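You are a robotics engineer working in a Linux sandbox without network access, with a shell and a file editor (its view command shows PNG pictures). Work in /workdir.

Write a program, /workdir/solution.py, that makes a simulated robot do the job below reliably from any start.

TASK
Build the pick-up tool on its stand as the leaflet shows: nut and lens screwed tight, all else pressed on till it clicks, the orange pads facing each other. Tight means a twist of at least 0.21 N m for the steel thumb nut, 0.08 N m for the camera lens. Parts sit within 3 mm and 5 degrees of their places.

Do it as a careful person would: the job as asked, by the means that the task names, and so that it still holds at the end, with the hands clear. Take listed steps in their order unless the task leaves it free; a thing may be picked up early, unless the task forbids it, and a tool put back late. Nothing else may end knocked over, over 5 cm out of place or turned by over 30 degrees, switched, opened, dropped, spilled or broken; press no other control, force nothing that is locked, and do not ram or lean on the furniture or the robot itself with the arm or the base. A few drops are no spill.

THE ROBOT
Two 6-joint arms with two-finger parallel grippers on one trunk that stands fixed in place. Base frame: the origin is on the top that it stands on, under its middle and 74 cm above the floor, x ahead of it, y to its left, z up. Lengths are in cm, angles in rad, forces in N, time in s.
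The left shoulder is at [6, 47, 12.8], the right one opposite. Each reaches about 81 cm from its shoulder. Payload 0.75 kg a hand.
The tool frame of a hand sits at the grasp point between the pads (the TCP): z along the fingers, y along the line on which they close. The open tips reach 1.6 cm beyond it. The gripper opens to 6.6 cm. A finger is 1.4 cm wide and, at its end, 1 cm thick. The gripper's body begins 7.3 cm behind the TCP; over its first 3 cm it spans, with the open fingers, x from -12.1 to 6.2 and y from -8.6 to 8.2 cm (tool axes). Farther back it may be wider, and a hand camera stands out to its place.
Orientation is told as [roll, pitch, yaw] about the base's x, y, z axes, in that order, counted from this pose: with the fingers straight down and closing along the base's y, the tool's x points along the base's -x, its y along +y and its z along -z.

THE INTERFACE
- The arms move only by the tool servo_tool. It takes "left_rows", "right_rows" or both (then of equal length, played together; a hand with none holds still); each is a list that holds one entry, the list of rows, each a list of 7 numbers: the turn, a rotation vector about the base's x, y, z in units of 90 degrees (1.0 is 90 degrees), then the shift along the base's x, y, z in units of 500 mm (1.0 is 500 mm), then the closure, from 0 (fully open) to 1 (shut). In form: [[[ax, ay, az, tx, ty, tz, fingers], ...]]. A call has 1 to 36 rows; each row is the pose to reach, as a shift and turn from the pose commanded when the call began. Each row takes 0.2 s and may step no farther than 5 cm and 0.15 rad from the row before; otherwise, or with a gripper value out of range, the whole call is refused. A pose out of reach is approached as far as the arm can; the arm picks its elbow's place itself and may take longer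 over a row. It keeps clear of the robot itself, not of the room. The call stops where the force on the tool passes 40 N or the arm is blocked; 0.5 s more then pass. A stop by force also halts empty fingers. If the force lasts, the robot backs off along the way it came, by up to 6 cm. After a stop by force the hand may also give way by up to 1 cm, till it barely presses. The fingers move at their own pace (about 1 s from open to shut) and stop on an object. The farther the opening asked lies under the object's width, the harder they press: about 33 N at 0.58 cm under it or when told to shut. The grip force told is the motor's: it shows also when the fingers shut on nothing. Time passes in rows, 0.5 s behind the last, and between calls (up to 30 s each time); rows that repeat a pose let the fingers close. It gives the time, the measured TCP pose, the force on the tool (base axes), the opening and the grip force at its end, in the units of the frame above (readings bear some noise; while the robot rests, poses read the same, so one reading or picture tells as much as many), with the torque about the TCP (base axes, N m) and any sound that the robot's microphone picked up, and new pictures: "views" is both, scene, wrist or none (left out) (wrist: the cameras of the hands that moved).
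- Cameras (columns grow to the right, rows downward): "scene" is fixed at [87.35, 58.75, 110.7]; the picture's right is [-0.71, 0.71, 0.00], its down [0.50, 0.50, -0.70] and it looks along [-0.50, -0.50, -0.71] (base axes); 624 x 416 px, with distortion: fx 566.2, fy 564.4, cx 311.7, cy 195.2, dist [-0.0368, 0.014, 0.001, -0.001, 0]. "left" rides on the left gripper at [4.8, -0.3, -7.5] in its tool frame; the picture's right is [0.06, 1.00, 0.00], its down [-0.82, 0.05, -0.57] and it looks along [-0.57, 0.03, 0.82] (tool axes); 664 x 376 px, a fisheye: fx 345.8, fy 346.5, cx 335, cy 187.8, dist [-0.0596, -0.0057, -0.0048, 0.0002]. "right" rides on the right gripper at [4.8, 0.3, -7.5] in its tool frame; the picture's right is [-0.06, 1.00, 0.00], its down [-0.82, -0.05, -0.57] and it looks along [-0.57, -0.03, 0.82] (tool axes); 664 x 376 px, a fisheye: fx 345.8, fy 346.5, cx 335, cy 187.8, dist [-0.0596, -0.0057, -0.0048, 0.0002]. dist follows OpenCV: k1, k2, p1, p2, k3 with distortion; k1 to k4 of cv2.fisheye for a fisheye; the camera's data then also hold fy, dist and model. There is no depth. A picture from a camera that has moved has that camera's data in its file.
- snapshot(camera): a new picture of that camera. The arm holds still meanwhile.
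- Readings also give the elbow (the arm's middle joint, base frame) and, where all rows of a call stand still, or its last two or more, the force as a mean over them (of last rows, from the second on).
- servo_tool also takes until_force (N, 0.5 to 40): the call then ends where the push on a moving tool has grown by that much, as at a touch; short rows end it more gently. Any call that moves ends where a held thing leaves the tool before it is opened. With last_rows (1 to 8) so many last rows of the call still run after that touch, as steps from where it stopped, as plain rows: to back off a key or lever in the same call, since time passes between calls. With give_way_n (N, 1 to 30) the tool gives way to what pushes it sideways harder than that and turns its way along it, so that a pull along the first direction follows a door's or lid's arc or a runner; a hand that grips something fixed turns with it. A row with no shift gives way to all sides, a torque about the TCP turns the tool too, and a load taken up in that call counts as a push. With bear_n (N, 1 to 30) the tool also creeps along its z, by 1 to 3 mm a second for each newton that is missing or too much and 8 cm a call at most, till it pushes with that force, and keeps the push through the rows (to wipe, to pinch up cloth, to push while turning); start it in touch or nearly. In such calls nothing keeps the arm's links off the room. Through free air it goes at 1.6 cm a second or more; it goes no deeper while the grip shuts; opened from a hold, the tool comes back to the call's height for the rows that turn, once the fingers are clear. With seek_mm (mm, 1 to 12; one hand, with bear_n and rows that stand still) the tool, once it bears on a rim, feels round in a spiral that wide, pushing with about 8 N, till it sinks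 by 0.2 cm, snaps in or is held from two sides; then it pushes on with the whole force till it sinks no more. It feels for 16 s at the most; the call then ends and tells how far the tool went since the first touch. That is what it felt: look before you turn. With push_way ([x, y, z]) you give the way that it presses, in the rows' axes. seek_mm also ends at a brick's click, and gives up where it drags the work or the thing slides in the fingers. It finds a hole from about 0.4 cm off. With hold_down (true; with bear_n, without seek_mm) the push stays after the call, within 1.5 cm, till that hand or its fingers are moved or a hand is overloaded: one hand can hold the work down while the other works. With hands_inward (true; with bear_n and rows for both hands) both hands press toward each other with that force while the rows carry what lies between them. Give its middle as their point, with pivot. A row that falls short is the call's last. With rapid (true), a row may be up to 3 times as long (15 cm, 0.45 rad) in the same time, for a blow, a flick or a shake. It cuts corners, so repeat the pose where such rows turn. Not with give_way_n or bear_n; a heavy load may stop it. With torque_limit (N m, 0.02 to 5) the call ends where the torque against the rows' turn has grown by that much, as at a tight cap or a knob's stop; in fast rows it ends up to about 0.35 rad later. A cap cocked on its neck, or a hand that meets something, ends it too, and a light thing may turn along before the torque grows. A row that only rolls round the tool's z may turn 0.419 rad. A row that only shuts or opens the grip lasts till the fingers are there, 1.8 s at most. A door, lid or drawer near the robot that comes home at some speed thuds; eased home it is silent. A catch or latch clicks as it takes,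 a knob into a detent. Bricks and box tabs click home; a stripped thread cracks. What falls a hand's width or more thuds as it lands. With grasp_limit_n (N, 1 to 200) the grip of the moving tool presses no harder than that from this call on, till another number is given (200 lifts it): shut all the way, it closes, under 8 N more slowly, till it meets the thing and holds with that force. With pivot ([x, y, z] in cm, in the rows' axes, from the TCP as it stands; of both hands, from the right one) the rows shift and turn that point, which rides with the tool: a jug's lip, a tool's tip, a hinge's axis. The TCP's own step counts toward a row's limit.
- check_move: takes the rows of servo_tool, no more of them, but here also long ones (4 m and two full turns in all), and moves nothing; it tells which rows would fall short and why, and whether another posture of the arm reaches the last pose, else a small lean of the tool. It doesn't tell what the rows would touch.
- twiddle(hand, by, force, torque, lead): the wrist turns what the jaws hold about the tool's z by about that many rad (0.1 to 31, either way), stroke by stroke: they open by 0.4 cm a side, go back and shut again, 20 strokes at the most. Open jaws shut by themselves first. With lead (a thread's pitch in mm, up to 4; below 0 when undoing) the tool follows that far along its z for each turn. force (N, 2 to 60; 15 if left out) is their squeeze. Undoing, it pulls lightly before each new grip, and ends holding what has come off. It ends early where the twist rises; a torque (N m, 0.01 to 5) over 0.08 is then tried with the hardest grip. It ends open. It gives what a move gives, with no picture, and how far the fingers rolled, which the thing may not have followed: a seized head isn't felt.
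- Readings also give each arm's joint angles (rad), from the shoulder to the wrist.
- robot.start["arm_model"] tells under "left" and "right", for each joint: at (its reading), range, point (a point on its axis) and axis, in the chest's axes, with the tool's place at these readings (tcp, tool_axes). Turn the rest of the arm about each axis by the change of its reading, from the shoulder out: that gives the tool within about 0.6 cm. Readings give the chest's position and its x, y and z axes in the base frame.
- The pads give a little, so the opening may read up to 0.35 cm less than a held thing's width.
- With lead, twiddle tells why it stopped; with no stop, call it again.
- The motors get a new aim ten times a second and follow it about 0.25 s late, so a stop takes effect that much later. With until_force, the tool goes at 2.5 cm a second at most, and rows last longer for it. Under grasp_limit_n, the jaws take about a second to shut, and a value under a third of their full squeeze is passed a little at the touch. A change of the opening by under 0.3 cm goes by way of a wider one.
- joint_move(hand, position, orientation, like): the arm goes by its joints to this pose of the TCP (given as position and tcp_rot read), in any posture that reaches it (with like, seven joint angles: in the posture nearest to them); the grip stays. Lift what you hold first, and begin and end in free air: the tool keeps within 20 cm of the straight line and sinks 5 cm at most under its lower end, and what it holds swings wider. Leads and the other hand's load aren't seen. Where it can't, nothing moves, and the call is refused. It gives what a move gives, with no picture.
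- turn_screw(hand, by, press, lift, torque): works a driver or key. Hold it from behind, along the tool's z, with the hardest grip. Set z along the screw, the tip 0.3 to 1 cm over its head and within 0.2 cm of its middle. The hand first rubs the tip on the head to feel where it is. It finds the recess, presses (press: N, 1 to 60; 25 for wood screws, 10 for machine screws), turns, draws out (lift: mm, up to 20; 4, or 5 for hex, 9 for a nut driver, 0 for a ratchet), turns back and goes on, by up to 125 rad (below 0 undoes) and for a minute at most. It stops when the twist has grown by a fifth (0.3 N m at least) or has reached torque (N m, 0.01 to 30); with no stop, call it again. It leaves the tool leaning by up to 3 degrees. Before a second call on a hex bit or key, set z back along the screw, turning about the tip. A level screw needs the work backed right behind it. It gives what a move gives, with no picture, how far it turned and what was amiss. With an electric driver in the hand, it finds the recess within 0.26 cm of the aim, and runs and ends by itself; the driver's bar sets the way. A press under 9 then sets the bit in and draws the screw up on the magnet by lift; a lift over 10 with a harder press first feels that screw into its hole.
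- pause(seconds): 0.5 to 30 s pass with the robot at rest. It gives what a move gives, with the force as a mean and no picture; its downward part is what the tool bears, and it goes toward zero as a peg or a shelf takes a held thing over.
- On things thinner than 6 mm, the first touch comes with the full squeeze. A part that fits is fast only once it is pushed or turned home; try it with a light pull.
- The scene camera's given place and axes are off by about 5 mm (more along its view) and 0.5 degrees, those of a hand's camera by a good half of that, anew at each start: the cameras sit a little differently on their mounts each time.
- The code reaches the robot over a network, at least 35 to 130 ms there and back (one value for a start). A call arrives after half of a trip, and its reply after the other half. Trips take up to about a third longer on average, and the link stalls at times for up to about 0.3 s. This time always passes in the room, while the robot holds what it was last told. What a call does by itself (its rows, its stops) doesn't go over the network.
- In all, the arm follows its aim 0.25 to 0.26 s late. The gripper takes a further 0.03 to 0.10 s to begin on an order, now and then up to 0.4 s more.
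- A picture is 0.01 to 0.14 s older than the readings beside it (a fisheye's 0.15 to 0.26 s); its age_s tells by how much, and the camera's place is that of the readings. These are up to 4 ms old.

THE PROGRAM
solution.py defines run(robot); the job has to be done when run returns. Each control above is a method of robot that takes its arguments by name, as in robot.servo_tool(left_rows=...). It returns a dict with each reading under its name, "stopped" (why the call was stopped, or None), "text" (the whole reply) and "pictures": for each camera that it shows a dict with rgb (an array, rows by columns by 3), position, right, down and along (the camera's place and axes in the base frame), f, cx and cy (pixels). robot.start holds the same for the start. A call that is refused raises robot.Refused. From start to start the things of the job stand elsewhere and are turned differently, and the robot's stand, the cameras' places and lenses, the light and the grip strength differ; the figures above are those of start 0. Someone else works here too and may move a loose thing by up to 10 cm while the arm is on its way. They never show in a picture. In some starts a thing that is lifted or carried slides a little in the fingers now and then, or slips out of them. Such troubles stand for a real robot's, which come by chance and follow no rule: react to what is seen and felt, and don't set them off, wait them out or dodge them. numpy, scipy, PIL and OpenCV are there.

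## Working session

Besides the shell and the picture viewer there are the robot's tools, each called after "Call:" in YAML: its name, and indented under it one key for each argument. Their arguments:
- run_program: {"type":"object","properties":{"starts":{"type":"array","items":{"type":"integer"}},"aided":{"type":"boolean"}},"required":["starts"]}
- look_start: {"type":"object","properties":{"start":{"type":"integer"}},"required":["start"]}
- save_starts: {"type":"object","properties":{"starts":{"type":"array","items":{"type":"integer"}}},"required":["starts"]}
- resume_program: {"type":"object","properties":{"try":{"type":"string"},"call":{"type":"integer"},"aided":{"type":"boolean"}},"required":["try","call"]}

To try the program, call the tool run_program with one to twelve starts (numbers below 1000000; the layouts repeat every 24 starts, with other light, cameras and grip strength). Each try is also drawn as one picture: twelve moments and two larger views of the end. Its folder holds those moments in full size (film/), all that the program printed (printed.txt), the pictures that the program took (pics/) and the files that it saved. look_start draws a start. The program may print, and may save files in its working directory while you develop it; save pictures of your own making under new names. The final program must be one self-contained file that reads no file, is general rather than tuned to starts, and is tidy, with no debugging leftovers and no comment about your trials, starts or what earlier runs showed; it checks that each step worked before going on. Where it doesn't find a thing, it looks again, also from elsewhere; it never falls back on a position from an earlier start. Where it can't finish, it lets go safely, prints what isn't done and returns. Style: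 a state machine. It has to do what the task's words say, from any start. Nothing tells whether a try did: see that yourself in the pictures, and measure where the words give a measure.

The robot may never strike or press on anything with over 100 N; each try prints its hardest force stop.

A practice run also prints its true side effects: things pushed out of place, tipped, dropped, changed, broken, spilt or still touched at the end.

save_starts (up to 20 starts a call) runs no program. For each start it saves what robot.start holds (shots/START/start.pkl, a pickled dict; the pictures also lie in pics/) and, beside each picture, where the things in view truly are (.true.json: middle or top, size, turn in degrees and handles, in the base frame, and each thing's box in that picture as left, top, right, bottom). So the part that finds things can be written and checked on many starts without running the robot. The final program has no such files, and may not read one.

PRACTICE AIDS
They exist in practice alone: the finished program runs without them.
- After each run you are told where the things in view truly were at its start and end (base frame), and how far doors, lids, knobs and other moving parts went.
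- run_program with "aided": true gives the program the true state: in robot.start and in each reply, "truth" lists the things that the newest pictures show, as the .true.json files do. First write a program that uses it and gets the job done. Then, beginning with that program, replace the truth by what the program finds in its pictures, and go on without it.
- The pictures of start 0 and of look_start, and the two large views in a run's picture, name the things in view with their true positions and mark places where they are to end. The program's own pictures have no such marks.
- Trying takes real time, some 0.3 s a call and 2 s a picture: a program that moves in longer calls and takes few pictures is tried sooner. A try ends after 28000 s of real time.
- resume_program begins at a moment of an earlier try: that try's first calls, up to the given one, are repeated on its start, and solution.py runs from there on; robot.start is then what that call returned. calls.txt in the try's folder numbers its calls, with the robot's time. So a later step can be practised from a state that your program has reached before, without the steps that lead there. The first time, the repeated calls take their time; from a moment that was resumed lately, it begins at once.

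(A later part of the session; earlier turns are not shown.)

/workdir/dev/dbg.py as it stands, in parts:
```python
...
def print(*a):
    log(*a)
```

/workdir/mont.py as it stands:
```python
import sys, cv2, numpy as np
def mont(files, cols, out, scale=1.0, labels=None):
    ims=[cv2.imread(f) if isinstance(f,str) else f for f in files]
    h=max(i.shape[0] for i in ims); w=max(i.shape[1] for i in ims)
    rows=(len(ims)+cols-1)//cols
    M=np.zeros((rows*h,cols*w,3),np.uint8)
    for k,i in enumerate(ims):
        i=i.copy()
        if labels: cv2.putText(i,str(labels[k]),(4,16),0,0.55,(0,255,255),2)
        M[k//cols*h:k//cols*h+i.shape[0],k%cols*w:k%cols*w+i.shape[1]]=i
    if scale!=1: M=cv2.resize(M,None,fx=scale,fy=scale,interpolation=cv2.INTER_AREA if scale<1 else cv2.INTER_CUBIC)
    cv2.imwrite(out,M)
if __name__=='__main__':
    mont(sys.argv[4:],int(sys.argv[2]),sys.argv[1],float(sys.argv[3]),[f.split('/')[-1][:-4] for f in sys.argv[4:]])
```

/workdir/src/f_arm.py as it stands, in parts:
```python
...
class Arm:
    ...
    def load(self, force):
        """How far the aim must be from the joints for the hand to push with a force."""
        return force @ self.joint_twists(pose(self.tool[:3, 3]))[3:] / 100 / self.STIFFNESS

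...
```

```bash
cd /workdir; grep -H "slipped\|SLID" runs/03[6-9]*/log.txt runs/04*/log.txt | sed 's/see .*SLID/SLID/' | cut -c6-170 | grep -v "SLID" ; echo; for r in runs/03[6-9]* runs/04*; do echo -n "$(basename $r):$(grep -c '== state.* c[0-9]' $r/log.txt 2>/dev/null) "; done; echo; grep -H "SLID" runs/04*/log.txt | sed 's/see .*SLID/SLID/' | cut -c6-120 | head -50
```

```text
038_start7/log.txt:[44 108s] Trouble: the plate slipped out of the left hand
038_start7/log.txt:[45 109s] Trouble: the plate slipped out of the left hand
038_start7/log.txt:[46 110s] Trouble: the plate slipped out of the left hand
038_start7/log.txt:[47 112s] Trouble: the plate slipped out of the left hand
038_start7/log.txt:[48 113s] Trouble: the plate slipped out of the left hand
038_start7/log.txt:[49 114s] Trouble: the plate slipped out of the left hand
038_start7/log.txt:[50 115s] Trouble: the plate slipped out of the left hand
038_start7/log.txt:[51 116s] Trouble: the plate slipped out of the left hand
038_start7/log.txt:[52 118s] Trouble: the plate slipped out of the left hand
040_start121/log.txt:[68 118s] Trouble: the plate slipped out of the left hand.
040_start121/log.txt:[90 140s] Trouble: the plate slipped out of the left hand.
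040_start121/log.txt:[122 175s] Trouble: the plate slipped out of the left hand.
040_start121/log.txt:[148 201s] Trouble: the plate slipped out of the left hand.
040_start121/log.txt:[278 366s] Trouble: the plate slipped out of the left hand.
041_start0/log.txt:[74 145s] Trouble: the nut slipped out of the right hand.
042_start10/log.txt:[449 623s] Trouble: the vacuum block slipped out of the right hand.
042_start10/log.txt:[956 1300s] Trouble: the finger slipped out of the right hand.
042_start14/log.txt:[47 105s] Trouble: the plate slipped out of the left hand.

036_start0:14 036_start4:0 037_start0:0 038_start0:2 038_start1:2 038_start5:4 038_start7:1 039_start0:4 039_start1:4 039_start10:4 039_start12:4 039_start5:4 040_start0:21 040_start1:3 040_start12:4 040_start120:2 040_start121:6 040_start2:3 040_start5:1 040_start7:3 041_start0:4 041_start1:14 041_start2:8 041_start7:19 042_start10:23 042_start11:13 042_start14:1 042_start15:14 042_start5:15 042_start6:2 
040_start0/log.txt:[519 766s]  SLID [ 2.82  0.12 -0.07] [-1.42  4.49 -0.08]
040_start0/log.txt:[797 1126s]  SLID [-1.46  0.34  1.39] [-1.76  0.85 -0.02]
040_start0/log.txt:[799 1128s]  SLID [-0.87 -0.12  1.85] [ 0.31  0.19 -0.04]
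040_start0/log.txt:[949 1316s]  SLID [-0.38  0.58  3.2 ] [0.62 1.12 0.42]
040_start0/log.txt:[1313 1818s]  SLID [ 0.26 -0.03  2.23] [-0.04 -0.93  0.29]
040_start120/log.txt:[153 249s]  SLID [0.32 1.76 0.22] [0.05 0.53 0.35]
040_start2/log.txt:[217 361s]  SLID [0.02 0.24 3.64] [-0.03 -0.08  0.08]
040_start2/log.txt:[323 514s]  SLID [0.02 0.06 2.5 ] [-0.12  0.04  0.23]
040_start7/log.txt:[251 384s]  SLID [ 0.11 -0.    3.3 ] [0.03 0.1  0.11]
040_start7/log.txt:[279 420s]  SLID [-0.34 -0.29  2.74] [-0.86 -0.22 -0.14]
041_start1/log.txt:[570 805s]  SLID [-1.44 -0.08  1.12] [ 2.43 -0.61 -0.01]
041_start1/log.txt:[599 846s]  SLID [-1.39 -0.02  2.32] [-1.11  1.71 -0.  ]
041_start1/log.txt:[613 859s]  SLID [-2.05  0.22 -0.21] [ 3.35 -4.9   0.09]
041_start1/log.txt:[633 880s]  SLID [-2.02  0.12 -0.97] [ 3.95 -6.07  0.14]
041_start1/log.txt:[694 965s]  SLID [-1.49  0.09  0.17] [ 0.03 -0.6   0.07]
041_start2/log.txt:[81 154s]  SLID [ 0.09 -0.11  1.87] [-0.23 -0.79 -0.02]
041_start7/log.txt:[294 430s]  SLID [ 0.88 -0.03 -1.67] [0.4  0.15 0.11]
041_start7/log.txt:[637 881s]  SLID [-1.43 -0.89  2.23] [ 0.26 -0.47 -0.04]
041_start7/log.txt:[693 954s]  SLID [-1.36  0.89  0.27] [ 1.28  0.61 -0.26]
042_start10/log.txt:[385 546s]  SLID [ 3.16 -0.29  0.06] [ 5.21 -3.95 -0.65]
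042_start10/log.txt:[418 585s]  SLID [ 1.94 -0.44  0.45] [ 4.03 -3.19 -1.47]
042_start10/log.txt:[506 697s]  SLID [2.13 0.13 2.01] [ 0.13  3.09 -0.16]
042_start10/log.txt:[832 1141s]  SLID [-0.87  0.06  1.83] [-1.65 -1.68  0.01]
042_start10/log.txt:[845 1154s]  SLID [-2.54  0.29 -0.2 ] [ 4.9   5.91 -0.01]
042_start10/log.txt:[903 1228s]  SLID [ 0.89  0.05 -4.06] [ 1.91 -3.44 -0.06]
042_start15/log.txt:[67 109s]  SLID [-0.08  0.46  3.25] [-0.78  0.34  0.01]
042_start15/log.txt:[689 952s]  SLID [-1.53  0.06  2.4 ] [ 0.87  2.03 -0.03]
042_start15/log.txt:[702 964s]  SLID [-2.53  0.1  -0.63] [-4.24 -7.28  0.04]
042_start5/log.txt:[594 923s]  SLID [-1.52 -0.18  1.66] [-0.09 -2.2   0.05]
042_start5/log.txt:[623 974s]  SLID [-1.29  0.08  1.83] [ 1.59  1.33 -0.02]
042_start5/log.txt:[635 987s]  SLID [-1.66 -0.32  0.02] [-3.55 -3.15  0.03]
```

```bash
cd /workdir; grep -v " see " runs/042_start15/log.txt | cut -c1-200 | tail -32; ls runs/042_start15; cat runs/042_start15/printed.txt | tail; cat lay.py | head -30
```

```text
[722 984s]  merit finger 1.33
[725 990s]  merit finger 1.25
[745 1014s]   ! snap 
[745 1014s]  sink True SNAP 22.4/48 20.5/29 18.4/11 16.0/7 13.7/5 12.4/3 9.6/12 8.2/5 5.5/2 4.2/4 1.8/3 0.7/4 xy [-0.3 -0.3]
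[745 1014s]  inserted True [-0.2  0.3 -0.8  0.   0.4 -0.1] grip 5.6
[748 1018s] CHECK finger CHOOSE sup0.79 [-0.   0.3 -0.2  0.1  0.1  0.6] true [11.0, -13.7] z9.1 yaw91.0 tilt0
[752 1023s] == state747 real 1230s finger [  3. -13.] l c14.2 w1.38 -75/-12>-88/-12 (4s)
[755 1030s]  merit finger 1.25
[758 1034s]  merit finger 1.27
[759 1037s]   !  left hand out of reach, approached as far as the arm can: row 11 (row 11: the arm would meet the robot's body; short by 0.5 cm and 0.0 rad)
[759 1037s] Trouble: the hand did not get down to the finger.
[760 1038s]   !  left hand out of reach, approached as far as the arm can: row 1 (row 1: the arm would meet the robot's body; short by 1.1 cm and 0.052 rad)
[766 1050s]  sightings 0.92 fing1.39(3,-13,-0.2,t0)
[770 1055s]  sightings 1.1 fing1.40(3,-13,-0.5,t0)
[778 1060s] == state769 real 1271s finger [  3. -13.] r c13.3 w1.38 -75/12>15/12 MOVE to [24.94 -6.02  0.  ] up1.0 (6s)
[781 1065s]  merit finger 1.33
[783 1073s]   ! pop 
[784 1073s]  merit finger 1.29
[785 1075s]   !  stopped in row 6 (right hand): the force on the tool passed its limit at 49 N (the readings are from after the stop)
[785 1075s] Trouble: the hand did not get down to the finger.
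[786 1078s]   ! pop 
[790 1081s]  sightings 0.92 fing1.40(3,-13,-0.2,t0)
[794 1085s]  sightings 1.1 fing1.40(3,-13,-0.6,t0)
[794 1085s] == state793 real 1299s RESEAT (0s)
[794 1085s] == state793 real 1299s RESEAT (0s)
[799 1093s]  merit finger 1.23
[802 1099s]  merit finger 1.19
[804 1104s]   ! snap 
[806 1108s] == state806 real 1320s RESEAT (0s)
[808 1112s] Not mounted: finger, ring light, diffuser
[808 1112s] Not all the mounted parts are clicked in.
[808 1112s] END real 1324
calls.txt
film.png
log.txt
printed.txt
solution.py
state27.pkl
state303.pkl
state639.pkl
state82.pkl
[35 70s] Trouble: the plate is not where it was.
[759 1037s] Trouble: the hand did not get down to the finger.
[785 1075s] Trouble: the hand did not get down to the finger.
[808 1112s] Not mounted: finger, ring light, diffuser
[808 1112s] Not all the mounted parts are clicked in.
[808 1112s] END real 1324
import json,pickle,numpy as np,cv2
from mont import mont
ims=[]
for s in range(24):
    th={}
    for c in ['scene','left','right']:
        for t in json.load(open(f'shots/{s}/pics/000_{c}.true.json'))['things']:
            th[(t['name'],tuple(t['centre']))]=t
    d=pickle.load(open(f'shots/{s}/start.pkl','rb'))
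    print(s,len(th),'L',d['left_position'],'R',d['right_position'],'cam',d['pictures']['scene']['position'],round(d['pictures']['scene']['f']), d['arm_model']['left']['point'][1], d['arm_model']['right']['point'][1])
    if s<4 : 
        for t in th.values(): print('    ',t)
    im=np.full((330,620,3),255,np.uint8)
    P=lambda x,y:(int(310-y*4.5),int(270-x*4.5))
    for k in range(-60,61,10):
        cv2.line(im,P(-15,k),P(60,k),(235,235,235)); cv2.line(im,P(k,-70),P(k,70),(235,235,235))
    cv2.circle(im,P(0,0),22,(0,0,0))
    for h in ['left','right']:
        p=d['arm_model'][h]['point'][1]; cv2.circle(im,P(p[0],p[1]),45,(0,0,0))
    for t in th.values():
        x,y,z=t['centre']; a=np.radians(t['yaw']); sx,sy,_=t['size']
        R=np.array([[np.cos(a),-np.sin(a)],[np.sin(a),np.cos(a)]])
        pts=[P(*(np.array([x,y])+R@np.array([i*sx/2,j*sy/2]))) for i,j in[(-1,-1),(1,-1),(1,1),(-1,1)]]
        cv2.polylines(im,[np.array(pts)],True,(200,0,0))
        cv2.putText(im,''.join(w[0] for w in t['name'].split())+t['name'].split()[-1][1:3],P(x+2,y),0,0.4,(0,0,200))
    ims.append(im)
mont(ims[:12],3,'v/lay0.png',1,list(range(12)))
mont(ims[12:],3,'v/lay1.png',1,list(range(12,24)))
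```

View /workdir/runs/042_start15/film.png

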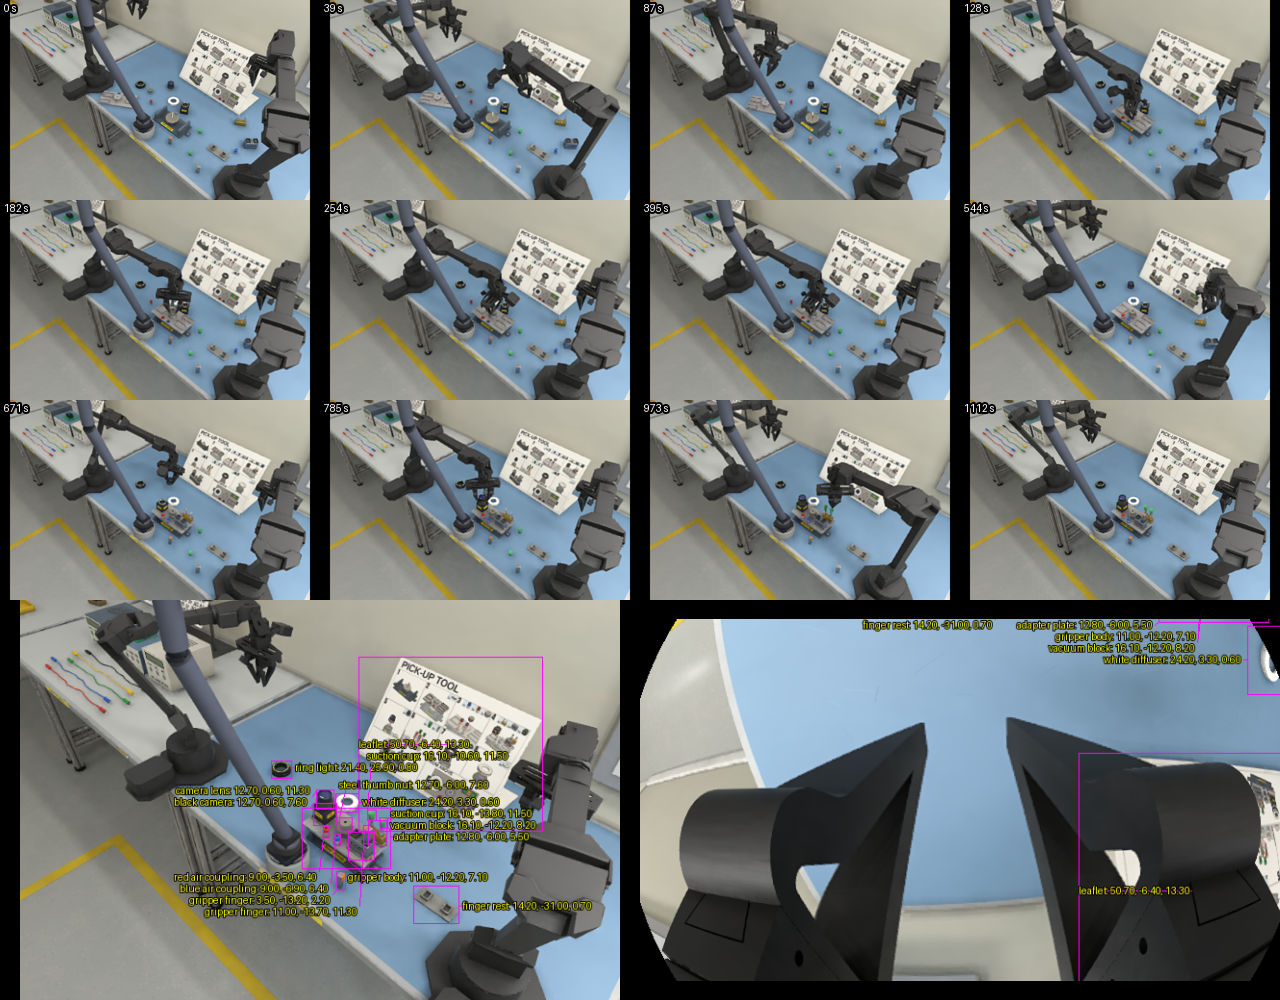

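View /workdir/v/lay0.png

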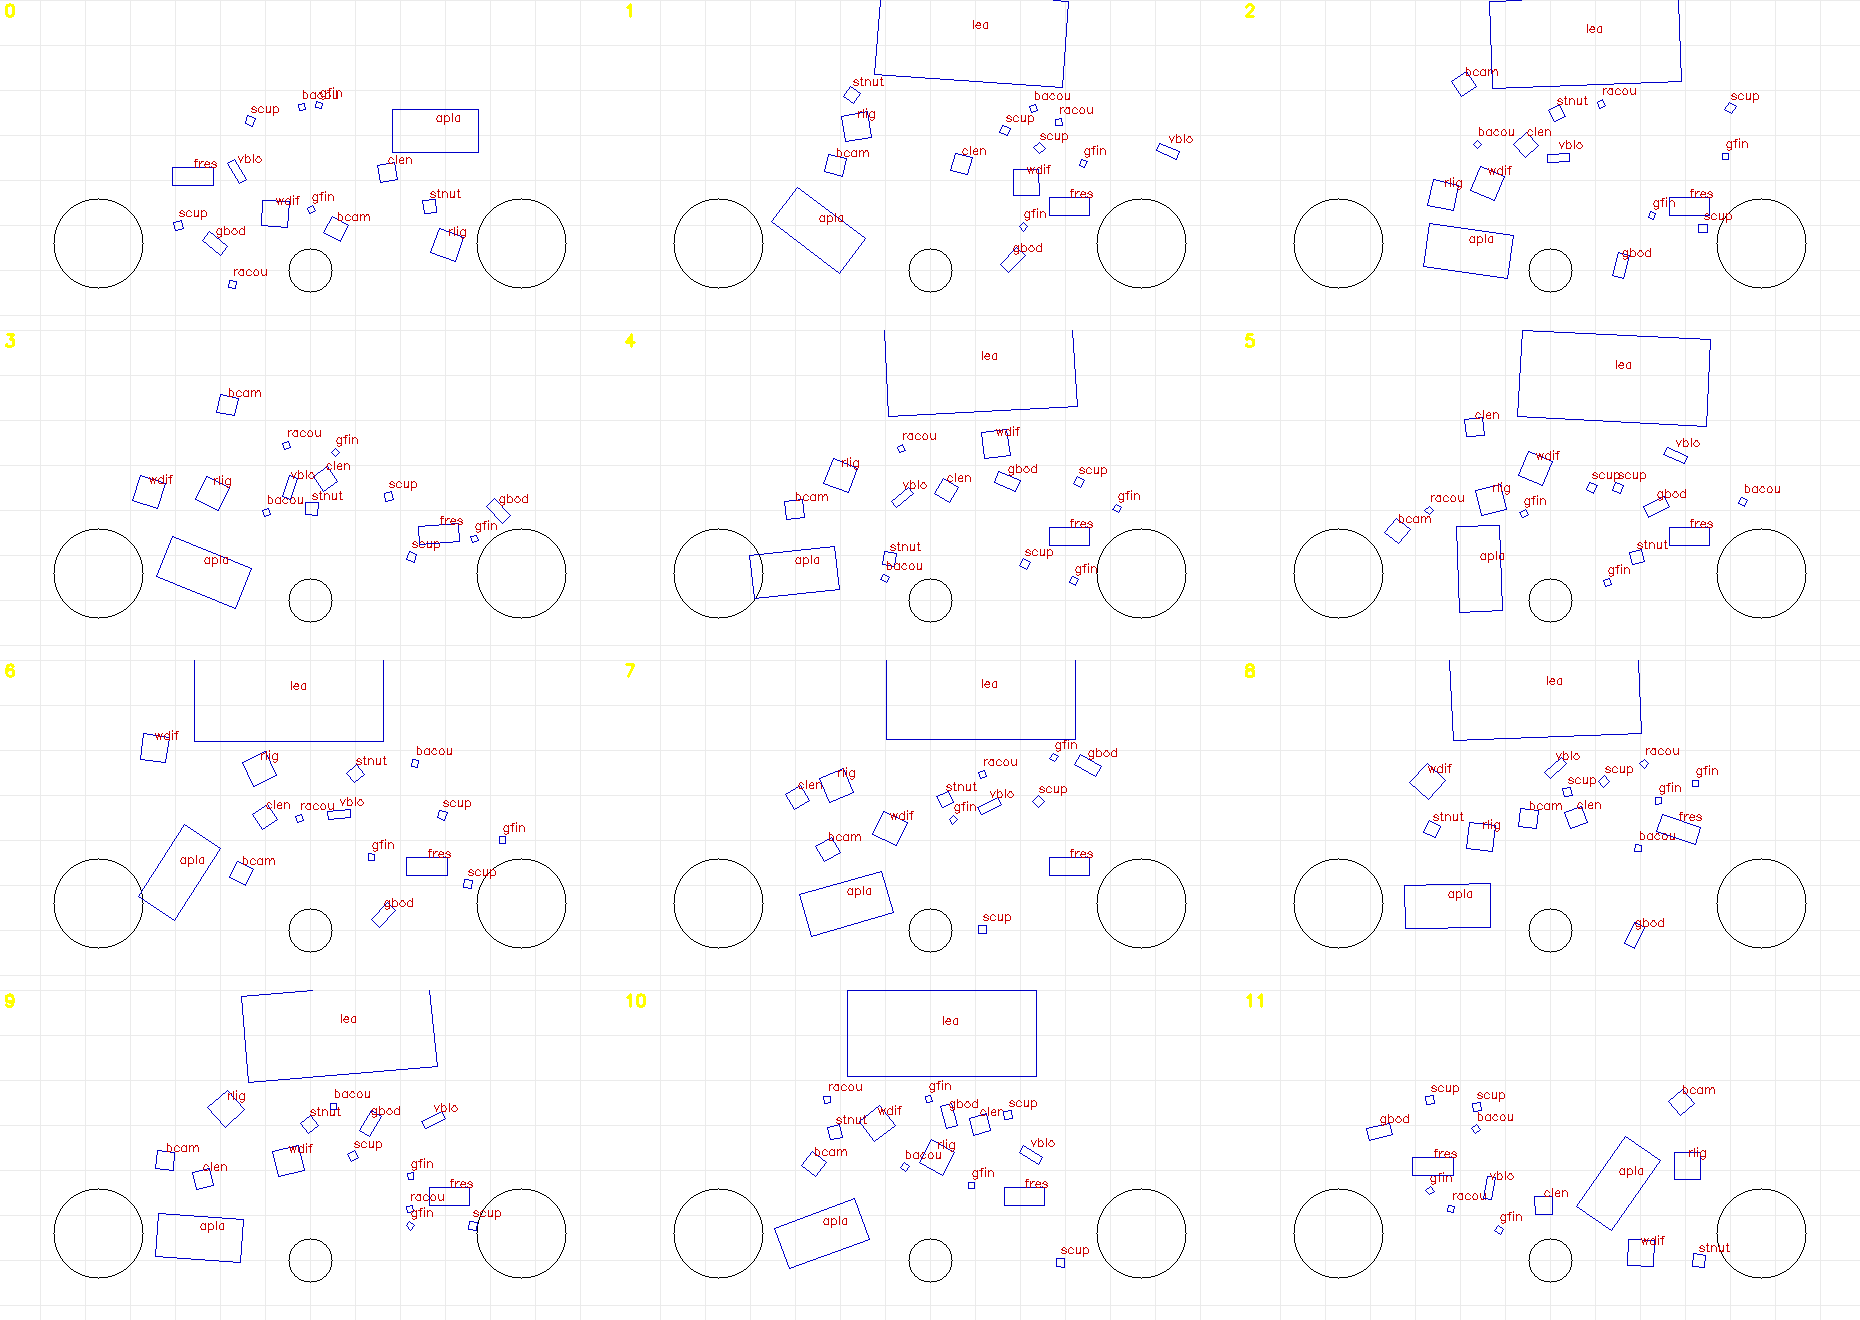

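View /workdir/v/lay1.png

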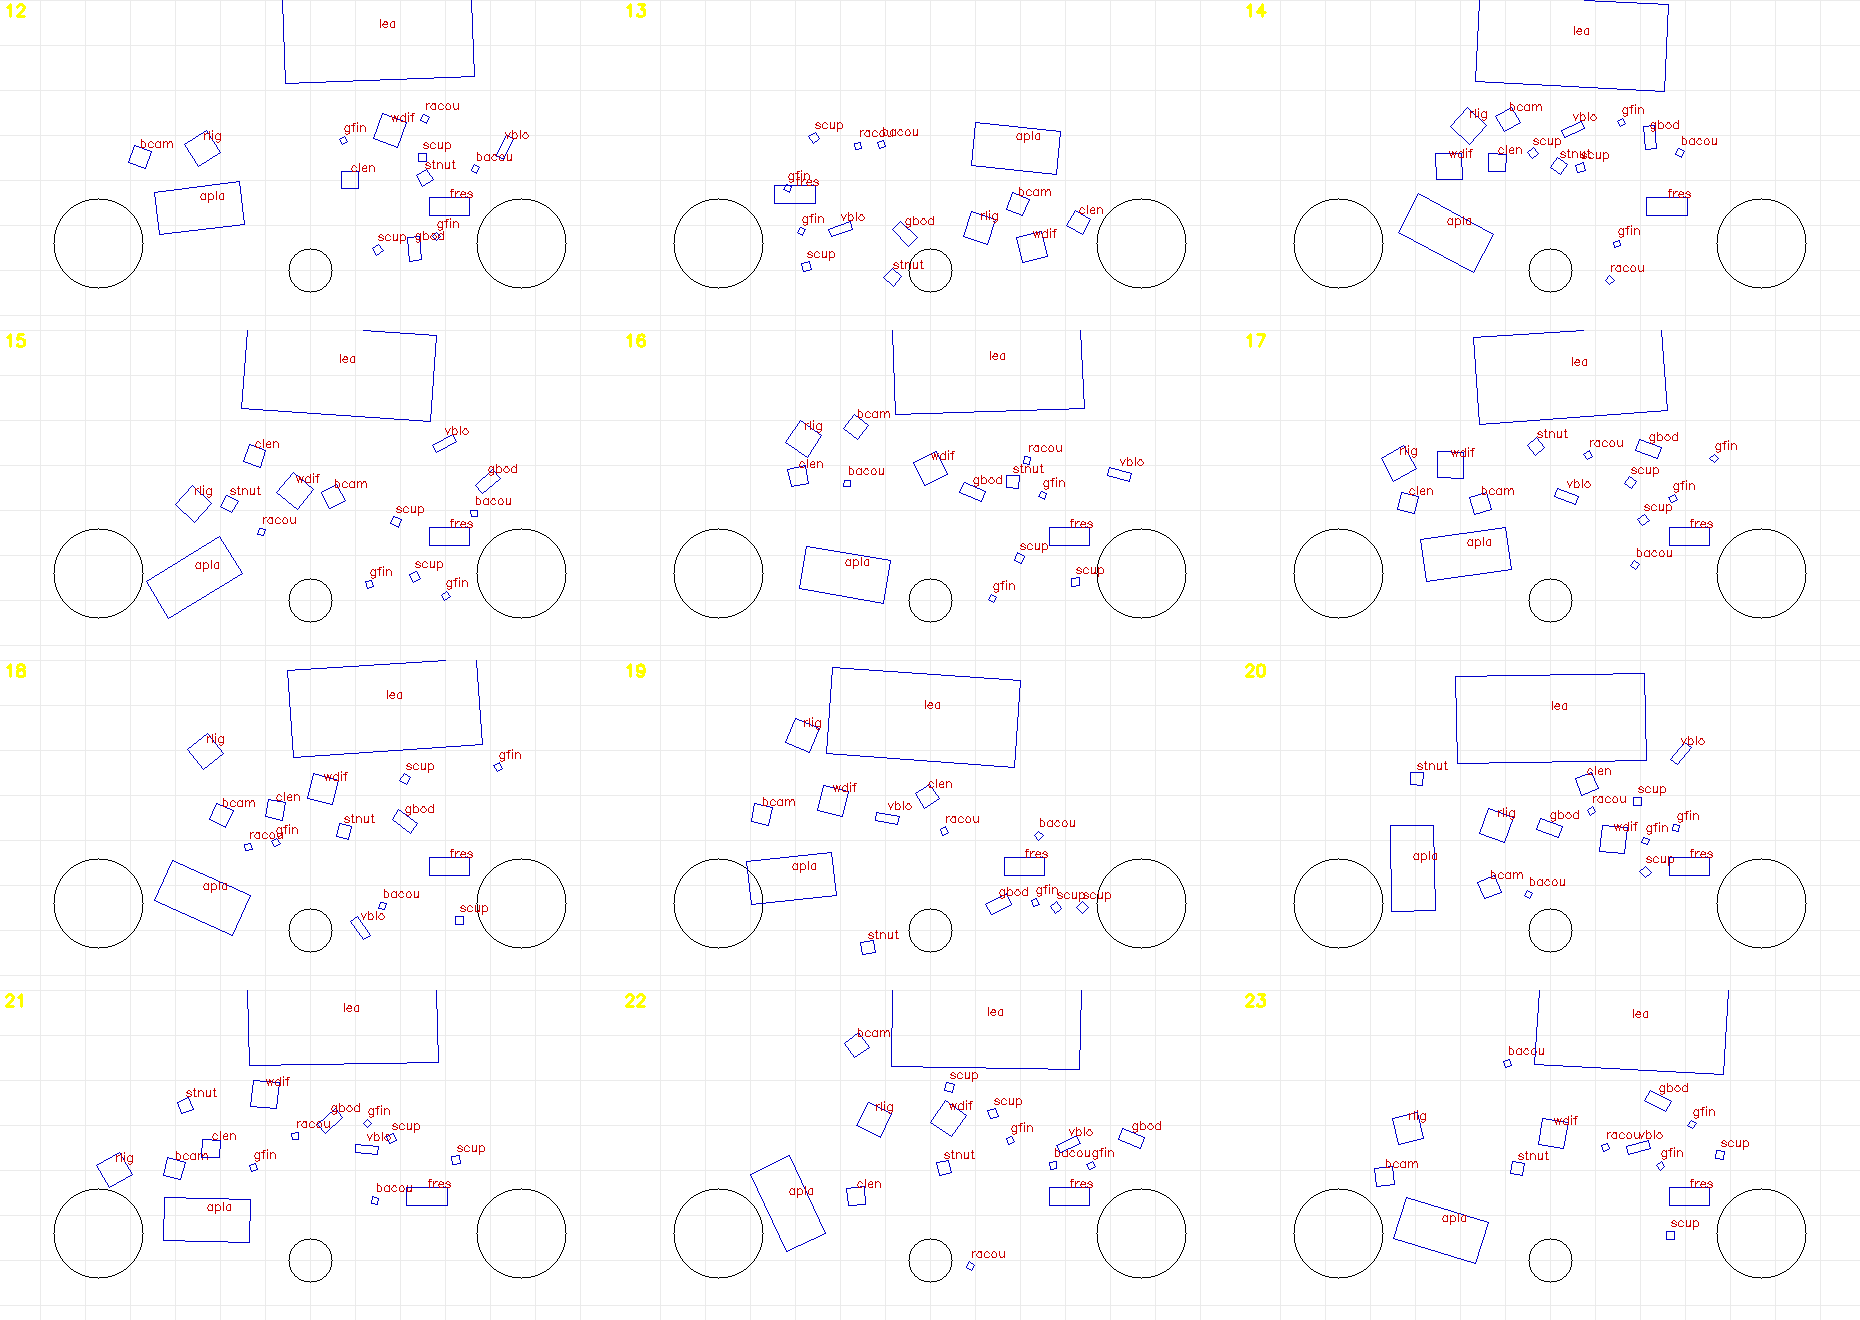

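```bash
cd /workdir; cut -c1-200 runs/042_start6/log.txt | sed -n 1,50p; ls runs/042_start6; echo; cut -c1-200 runs/042_start14/log.txt | head -40
```

```text
[28 61s] SURVEY missing ['stand']
[28 61s]  sightings 0.92 stan1.23(13,-1,0.2,t1) stan1.17(13,-1,0.6,t1) stan0.96(12,-2,0.5,t3)
[32 72s]  see vacu:76 red :87 came:75 lens:45 fing:73 
[32 72s]  sightings 1.1 stan1.23(13,-1,0.0,t0)
[36 77s] == state31 real 117s plate [13. 29.] l c16.1 w3.80 177/-12>120/-12 (4s)
[39 85s]  see came:68 plat:72 
[39 85s]  merit plate 1.21
[42 88s]  see came:67 plat:66 
[42 88s]  merit plate 1.02
[48 98s]  see red :81 lens:59 plat:11 
[50 101s]  see red :83 ring:56 lens:59 plat:9 
[58 109s]  sink False  20.0/42 15.8/18 15.0/19 12.8/5 12.4/13 12.4/13 12.3/13 12.3/13 12.4/6 xy [-0.1  0.6]
[59 109s]  see red :81 lens:58 plat:11 
[59 109s] Trouble: the plate does not go in.
[64 115s]  see ring:56 lens:58 plat:15 
[66 117s]  see red :78 lens:60 plat:10 
[80 131s]  sink True  16.1/13 14.2/4 12.6/2 12.4/2 11.7/14 11.7/14 11.6/14 11.6/12 11.6/6 10.8/21 10.5/27 10.4/28 10.4/28 10.4/26 -1.9/8 xy [ 0.2 -0.8]
[82 137s]  see red :79 lens:56 plat:17 
[82 137s] Trouble: the plate does not go in.
[87 142s]  see ring:55 lens:58 plat:20 
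[89 144s]  see red :82 ring:58 lens:60 plat:16 
[100 156s]  sink True  17.8/20 15.2/8 13.6/7 10.8/6 9.6/3 8.2/4 5.9/6 3.9/6 3.3/4 0.9/9 0.6/9 -3.0/10 xy [ 0.4 -0.8]
[102 161s]  see red :80 lens:55 plat:16 
[102 161s] Trouble: the plate does not go in.
[107 166s]  see ring:56 lens:60 plat:20 
[109 169s]  see red :81 ring:58 lens:59 plat:16 
[120 180s]  sink True  17.1/17 14.7/10 13.5/10 10.4/2 10.0/6 9.0/4 6.0/2 4.5/5 2.2/6 0.9/7 0.8/7 -2.5/7 xy [-0.1 -0.7]
[122 186s]  see red :81 lens:56 plat:16 
[122 186s] Trouble: the plate does not go in.
[127 193s]  see came:66 plat:12 
[136 204s]  sink False  11.1/7 9.8/6 7.4/17 6.0/14 5.2/14 5.2/14 5.1/14 5.1/14 5.1/14 xy [-0.6  1.3]
[142 210s]  see came:64 
[142 210s]  sightings 0.92 plat1.32(13,29,-0.1,t1)
[146 213s]  see came:63 
[146 213s]  sightings 1.1 
[151 223s]  see red :74 came:70 lens:41 
[151 223s]  sightings 0.92 plat1.08(50,20,3.1,t179) plat0.96(50,-16,-1.8,t3)
[155 228s]  see  
[155 228s]  sightings 1.1 
[161 238s]  see nut:75 
[161 238s]  sightings 1.1 plat1.26(47,-7,1.7,t178)
[161 238s] Trouble: no hand can get at the plate.
[165 241s]  see nut:87 
[165 241s]  sightings 0.92 plat1.04(44,-2,3.3,t179)
[169 244s]  see nut:87 
[169 244s]  sightings 1.1 
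[175 254s]  see red :76 lens:42 
[175 254s]  sightings 0.92 
[179 258s]  see  
[179 258s]  sightings 0.92 plat1.31(12,29,-0.1,t0)
calls.txt
film.png
log.txt
printed.txt
solution.py
state190.pkl
state31.pkl

[28 64s] SURVEY missing ['lens', 'stand']
[28 64s]  sightings 0.92 stan1.19(13,-1,0.1,t2) lens1.14(24,11,-0.9,t3) stan1.14(12,-1,0.7,t2) lens1.13(23,11,-0.4,t2) stan1.12(12,-1,0.4,t4) lens1.10(23,11,-0.0,t6)
[32 81s]  see nut:85 cup:67 fing:77 
[32 81s]  sightings 1.1 stan1.22(12,-1,-0.1,t1) lens1.12(24,12,-0.8,t1)
[36 87s] == state31 real 129s plate [ 8. 23.] l c24.9 w3.80 47/24>74/24 (6s)
[39 91s]  see plat:72 lens:44 
[39 91s]  merit plate 1.34
[42 94s]  see plat:69 
[42 94s]  merit plate 0.91
[47 105s]   !  stopped in row 21 (left hand): the held thing left the tool
[47 105s] Trouble: the plate slipped out of the left hand.
[53 113s]  see nut:21 cup:22 stan:51 
[53 113s]  sightings 0.92 plat1.34(19,6,4.4,t9)
[57 117s]  see  
[57 117s]  sightings 0.92 plat1.32(19,6,5.0,t176)
[61 121s]  see nut:16 cup:47 stan:27 lens:18 
[61 121s]  sightings 1.1 plat1.34(19,6,4.3,t9)
[65 126s]  see  
[65 126s]  sightings 0.92 plat1.27(20,7,4.5,t176)
[69 130s]  see nut:13 came:62 cup:43 cup:71 stan:34 lens:12 
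[69 130s]  sightings 1.1 plat1.35(19,6,5.1,t173)
[69 130s] Trouble: no hand can get at the plate.
[73 135s]  see nut:11 came:62 cup:41 cup:70 stan:28 lens:13 
[73 135s]  sightings 0.92 plat1.32(19,6,5.1,t174) plat1.07(49,10,2.6,t177)
[77 138s]  see nut:13 cup:47 stan:29 lens:12 
[77 138s]  sightings 1.1 plat1.32(19,6,5.0,t175)
[77 138s] Trouble: no hand can get at the plate.
[81 142s]  see vacu:35 nut:11 diff:74 came:62 cup:40 cup:74 stan:29 lens:13 
[81 142s]  sightings 0.92 plat1.34(19,7,4.4,t9) plat0.96(50,11,2.3,t180)
[85 149s]  see  
[85 149s]  sightings 1.1 
[89 154s]  see  
[89 154s]  sightings 0.92 plat1.33(19,6,5.1,t175) plat0.94(50,14,-1.2,t7)
[93 157s]  see nut:14 cup:43 stan:27 lens:13 
[93 157s]  sightings 1.1 plat1.30(19,6,5.0,t175)
[93 157s] Trouble: no hand can get at the plate.
[93 157s] Not mounted: plate, nut, blue coupling, red coupling, vacuum block, gripper body, camera, lens, cup, cup, finger, finger, ring light, diffuser
[93 157s] END real 229
```

```bash
cd /workdir; grep -v " see \| merit \|stroke" runs/042_start10/log.txt | cut -c1-200 | sed -n 1,48p
```

```text
[28 60s] SURVEY missing ['plate', 'stand']
[28 60s]  sightings 0.92 plat1.30(5,24,1.3,t179) plat1.16(44,-15,2.6,t179) stan1.11(12,4,0.2,t1) plat1.11(48,15,2.6,t176) plat1.06(49,-18,2.3,t178) plat0.96(5,24,-0.5,t3)
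[34 79s]  sightings 1.1 plat1.37(5,24,-0.1,t1)
[38 82s]  sightings 1.1 stan1.23(12,4,0.0,t0)
[40 82s] == state37 real 120s plate [ 5. 24.] l c19.2 w3.81 140/0>120/0 (2s)
[65 122s]  sink True  20.4/45 15.8/35 14.5/20 13.3/10 8.6/18 8.4/8 5.4/2 5.2/8 2.6/3 0.6/2 -3.1/12 xy [-0.1  1.2]
[67 127s]  inserted False [ 0.4  0.6  1.9 -0.2 -0.1  0.2] grip 32.6
[70 130s] CHECK plate CHOOSE sup0.71 [ 0.7 -0.3  1.  -0.3  0.8  0.1] true [12.8, 3.9] z4.3 yaw-90.0 tilt0
[72 130s] == state69 real 177s nut [27. 21.] l c8.4 w2.75 -53/-0>16/-1 (1s)
[101 168s]  sink False  20.1/25 16.6/10 15.5/11 14.4/5 11.5/7 10.0/7 7.1/8 7.2/5 5.1/6 2.6/2 2.5/2 2.5/2 2.5/2 2.5/3 2.5/3 xy [0.2 0.3]
[102 168s]  inserted False [ 0.  -0.1  7.   0.4 -0.  -0. ] grip 32.3
[105 171s] CHECK nut TIGHTEN sup0.60 [ 0.2 -0.2  6.5  0.7 -0.3 -0. ] true [12.7, 4.0] z7.3 yaw-103.0 tilt0
[107 174s]  range [-2.8  -1.02] at -1.82
[288 419s]   !  stopped in row 4 (left hand): the torque grew by the amount asked
[294 431s]   !  stopped in row 17 (left hand): the torque grew by the amount asked
[302 441s]   !  stopped in row 4 (left hand): the torque grew by the amount asked
[306 445s] CHECK nut CHOOSE sup0.52 [-0.1  0.1  0.4  0.5 -0.1  0. ] true [12.7, 4.0] z6.7 yaw-126.0 tilt0
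[308 445s] == state305 real 535s blue coupling [20.  6.] l c10.4 w1.39 14/12>31/12 (3s)
[334 478s]   ! snap 
[334 478s]  sink True SNAP 20.3/27 17.2/13 16.5/10 12.6/10 10.9/1 9.8/2 9.3/2 8.0/2 7.6/1 6.9/1 6.0/2 5.4/0 1.9/2 xy [ 0.1 -0. ]
[334 478s]  inserted True [ 0.1 -0.1  0.4 -0.3  0.1  0.3] grip 33.3
[337 481s] CHECK blue coupling CHOOSE sup0.67 [-0.2 -0.2  0.4 -0.  -0.1  0.3] true [9.0, 3.1] z5.1 yaw-115.0 tilt0
[339 481s] == state336 real 584s red coupling [35. 23.] l c8.2 w1.39 -136/12>16/12 (2s)
[366 521s]   ! snap 
[366 521s]  sink True SNAP 22.2/17 19.2/3 18.4/2 16.1/7 14.4/6 11.7/8 10.9/4 9.8/6 8.0/5 7.6/3 7.1/5 5.9/5 5.6/5 3.1/5 xy [-0.5  0. ]
[366 521s]  inserted True [ 0.5  0.2  1.6  0.7 -0.1 -0.1] grip 33.3
[371 526s] Trouble: the red coupling does not sit in its place.
[371 526s] CHECK red coupling SEARCH sup0.85 [-2.  -2.3  0.5  5.5  5.9 -0.4] true [8.9, 6.5] z5.1 yaw-111.0 tilt2
[373 526s] == state370 real 647s red coupling [8. 7.] l c11.8 w1.39 15/12>60/20 (7s)
[382 543s]   ! pop 
[399 560s]   ! snap 
[399 560s]  sink True SNAP 20.3/11 16.6/8 16.0/3 14.1/10 11.9/2 11.1/4 10.6/4 8.8/1 8.2/2 7.3/3 6.8/7 6.3/15 3.4/15 xy [-0.6 -1.4]
[399 560s]  inserted True [ 0.9  1.2  1.9 -0.1 -0.8  0.4] grip 33.0
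[404 565s] Trouble: the red coupling does not sit in its place.
[404 565s] CHECK red coupling SEARCH sup0.89 [-0.5 -1.2  2.   4.2  6.2  0.2] true [8.9, 6.4] z5.1 yaw-62.0 tilt5
[406 565s] == state403 real 702s red coupling [8. 7.] l c10.8 w1.46 46/12>-1/19 (6s)
[415 582s]   ! pop 
[433 600s]   ! snap 
[433 600s]  sink True SNAP 24.0/49 20.6/19 18.6/8 17.2/12 15.3/11 12.3/8 11.4/6 10.3/3 9.0/5 8.4/5 8.2/4 6.6/4 6.4/5 2.8/2 xy [-0.1  0.2]
[433 600s]  inserted True [ 0.2 -0.2  1.3 -0.3 -0.8  0.2] grip 32.9
[436 603s] CHECK red coupling CHOOSE sup0.63 [-0.2 -0.4  0.5  0.3 -0.1  0.2] true [9.0, 6.5] z5.1 yaw-107.0 tilt2
[440 608s] == state435 real 757s vacuum block [ 23. -22.] r c6.4 w1.80 57/0>90/0 (4s)
[449 623s]   !  stopped in row 5 (right hand): the held thing left the tool
[449 623s] Trouble: the vacuum block slipped out of the right hand.
[455 632s]  sightings 0.92 vacu1.38(23,-23,-0.1,t0)
[459 635s]  sightings 1.1 vacu1.36(23,-23,-0.2,t0)
[461 635s] == state458 real 787s vacuum block [ 23. -23.] r c9.4 w1.80 57/0>91/0 (1s)
[489 670s]   ! snap 
```

```bash
cd /workdir; cat > dev/u1.py <<'E'
exec(open('/workdir/dev/load.py').read())
ims=[]
for s in (4,6,19,9):
    d=pickle.load(open(f'shots/{s}/start.pkl','rb')); p=d['pictures']['scene']
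    im=cv2.resize(np.ascontiguousarray(p['rgb'][...,::-1]),None,fx=4,fy=4,interpolation=cv2.INTER_CUBIC)
    R=np.array([p['right'],p['down'],p['along']]); K=np.array([[p['f'],0,p['cx']],[0,p['fy'],p['cy']],[0,0,1]])
    def P(pts): return cv2.projectPoints((np.array(pts,float)-p['position'])@R.T,np.zeros(3),np.zeros(3),K,np.array(p['dist'],float))[0][:,0]*4+1.5
    sy=47 if s!=9 else -47
    a=np.linspace(0,6.28,40)
    for r,z,c in ((10,0,(0,0,255)),(10,7,(0,255,255)),(7,17,(0,255,0))):
        for u in P(np.c_[6+r*np.cos(a),sy+r*np.sin(a),0*a+z]): cv2.circle(im,tuple(u.astype(int)),2,c,-1)
    c=P([(6,sy*.88,6)])[0].astype(int); im=np.pad(im,((400,400),(400,400),(0,0)))
    ims.append(im[c[1]+400-260:c[1]+400+260,c[0]+400-340:c[0]+400+340])
cv2.imwrite('v/m.png',np.vstack([np.hstack(ims[:2]),np.hstack(ims[2:])]))
E
python3 dev/u1.py
```

```text
(no output)
```

View /workdir/v/m.png

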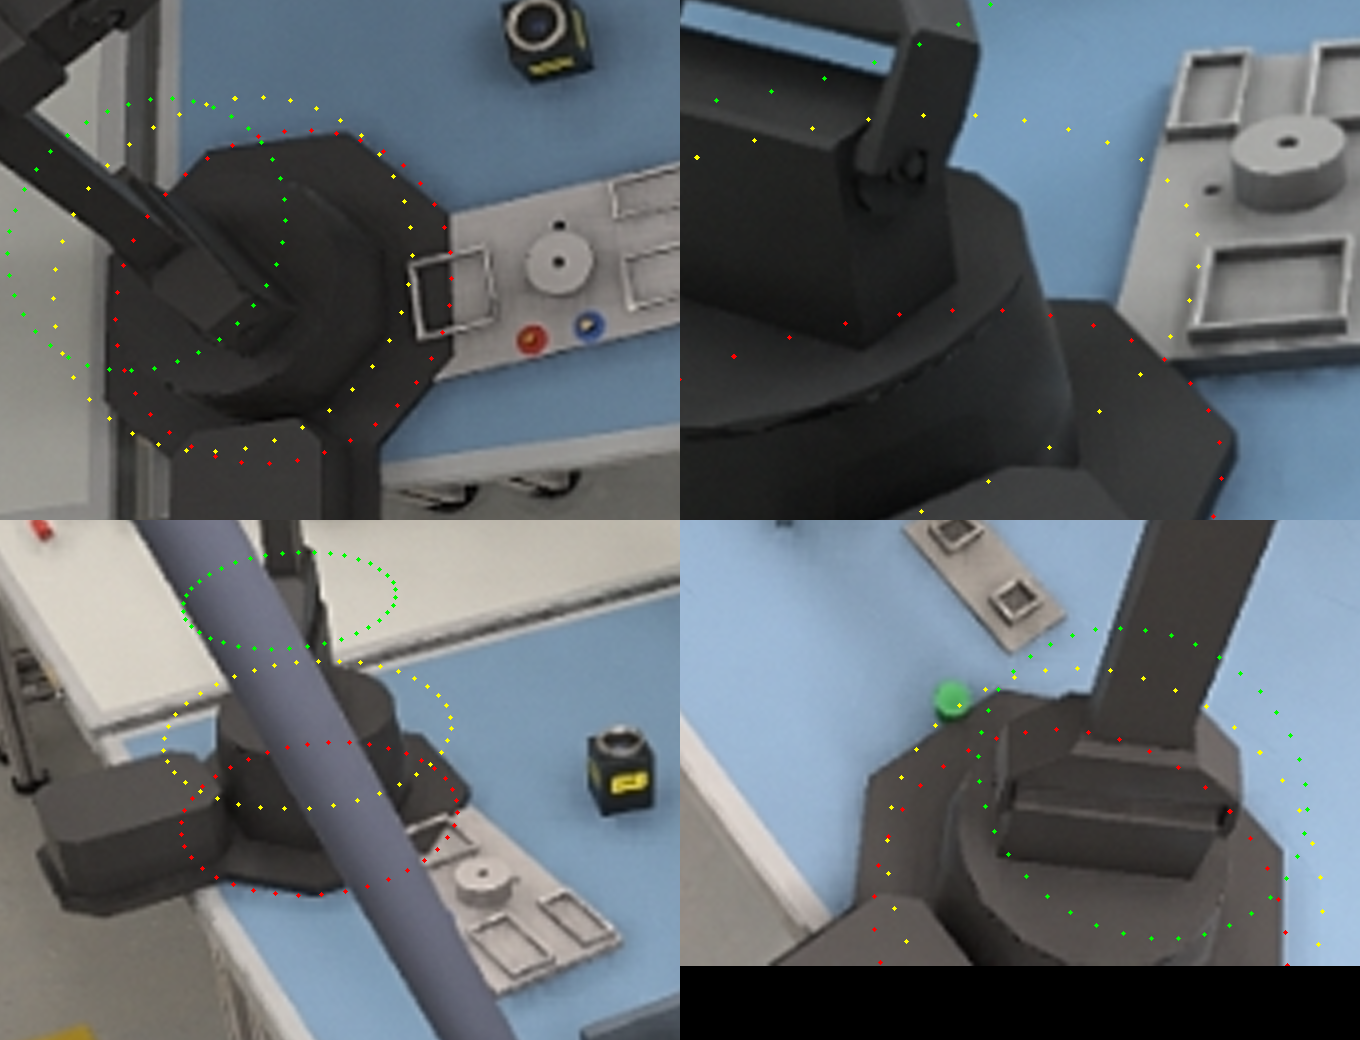

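```bash
cd /workdir; cp -r src src_bak8; cat dev/t28.py; echo ----; cat dev/t25.py | head -40; python3 - <<'E'
import json
for s in (3,8,13):
    th={}
    for c in ['scene','left','right']:
        for t in json.load(open(f'/workdir/shots/{s}/pics/000_{c}.true.json'))['things']: th[(t['name'],tuple(t['centre']))]=t
    for t in th.values():
        if 'finger' in t['name']: print(s,t)
E
```

```text
exec(open('/workdir/dev/load.py').read())
cv2.setNumThreads(1)
def desc(p):
    if p is None: return 'NONE'
    hy=lambda T: f"{yaw_of(T@pose((0,0,0),DOWN))/DEG:.0f}/{np.degrees(np.arcsin(T[2,0])):.0f}"
    return f"{p.arm.side[0]} c{p.cost:.1f} w{p.width:.2f} {hy(p.part.at@p.grip)}>{hy(p.seat.at()@p.grip)}"+('' if p.seat.base else f' to {p.seat.place[:3,3]} up{p.seat.place[2,2]:.1f}')
for st in map(int,sys.argv[1:]):
    W,shots=pickle.load(open(f'/workdir/v/w{st}.pkl','rb')); W.__class__=Cell; W.allowed=lambda a,t: True
    for t in W.things+W.fixtures: t.base=None
    for a in W.arms: a.held=None
    for t in [t for t in W.things if t.evidence<.25 and t.kind=='finger']: W.drop(t)
    W.surroundings=Surroundings(shots,W.things+W.fixtures[:1]); t0=time.time()
    for m,k,at in W.sightings(shots,1.0):
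        if W.vacant(k,at): W.add(k,at,spread(1,1))
    print(st,'missing',W.missing(),round(time.time()-t0),'s'); S=W.surroundings=Surroundings(shots,W.things+W.fixtures[:1])
    im=np.dstack([S.bench*200,(S.inland<0)*255,S.bench*0]).astype(np.uint8)
    for t in W.things: cv2.circle(im,tuple(int(x) for x in t.at[:2,3]+(40,80)),1,(255,255,255),-1)
    cv2.imwrite(f'/workdir/v/s{st}.png',cv2.resize(im[::-1],None,fx=2,fy=2,interpolation=0))
    done=[]; out=[]
    for step in STEPS:
        t0=time.time(); parts=[p for p in W.all_of(step.kind) if p not in done]
        if not parts: continue
        base=W.all_of(step.base)[0]; part=parts[0]; p=W.plan_mounting(part,base,step.place); d=desc(p)
        if p is None: p=W.plan_moving(part); d='MOVE '+desc(p)
        out.append(f'{step.kind[:4]} {d} {time.time()-t0:.0f}s'); part.at=base.at@step.place; part.base=base; done.append(part)
    print('  ','; '.join(out))
----
exec(open('/workdir/dev/t24.py').read().split("if __name__")[0])
import cProfile,pstats
for st in map(int,sys.argv[1:]):
    if st==4:
        pr=cProfile.Profile(); pr.enable()
    W,shots=survey(f'035_start{st}'); W.prune()
    if st==4:
        pr.disable(); pstats.Stats(pr).sort_stats('tottime').print_stats(8)
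    pickle.dump((W,shots),open(f'/workdir/v/w{st}.pkl','wb'))
3 {'name': 'gripper finger', 'centre': [13.6, -36.5, 0.6], 'size': [1.3, 1.4, 4.4], 'yaw': 17.0, 'tilt': 84, 'foot_top_z': [-0.3, 1.5], 'box': [408, -162, 432, -152]}
3 {'name': 'gripper finger', 'centre': [32.8, -5.7, 2.2], 'size': [1.3, 1.4, 4.4], 'yaw': -134.0, 'tilt': 0, 'foot_top_z': [0.0, 4.4], 'box': [619, -10, 656, 33]}
3 {'name': 'finger rest', 'centre': [14.7, -28.7, 0.7], 'size': [9.0, 4.0, 1.4], 'yaw': -86.0, 'tilt': 0, 'foot_top_z': [0.0, 1.4], 'box': [439, -156, 526, -118]}
8 {'name': 'gripper finger', 'centre': [32.6, -32.3, 2.2], 'size': [1.3, 1.4, 4.4], 'yaw': -179.0, 'tilt': 0, 'foot_top_z': [0.0, 4.4], 'box': [185, 36, 221, 60]}
8 {'name': 'gripper finger', 'centre': [28.7, -24.1, 0.7], 'size': [1.3, 1.4, 4.4], 'yaw': 92.0, 'tilt': 90, 'foot_top_z': [0.0, 1.3], 'box': [273, -29, 309, 22]}
8 {'name': 'finger rest', 'centre': [22.3, -28.6, 0.7], 'size': [9.0, 4.0, 1.4], 'yaw': -108.0, 'tilt': 0, 'foot_top_z': [0.0, 1.4], 'box': [184, -98, 299, -21]}
13 {'name': 'gripper finger', 'centre': [18.2, 31.6, 2.7], 'size': [1.3, 1.4, 4.4], 'yaw': 156.0, 'tilt': 0, 'foot_top_z': [0.5, 4.9]}
13 {'name': 'gripper finger', 'centre': [8.6, 28.5, 2.2], 'size': [1.3, 1.4, 4.4], 'yaw': 62.0, 'tilt': 0, 'foot_top_z': [0.0, 4.4]}
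13 {'name': 'finger rest', 'centre': [16.7, 30.0, 0.7], 'size': [9.0, 4.0, 1.4], 'yaw': 90.0, 'tilt': 0, 'foot_top_z': [0.0, 1.4]}
```

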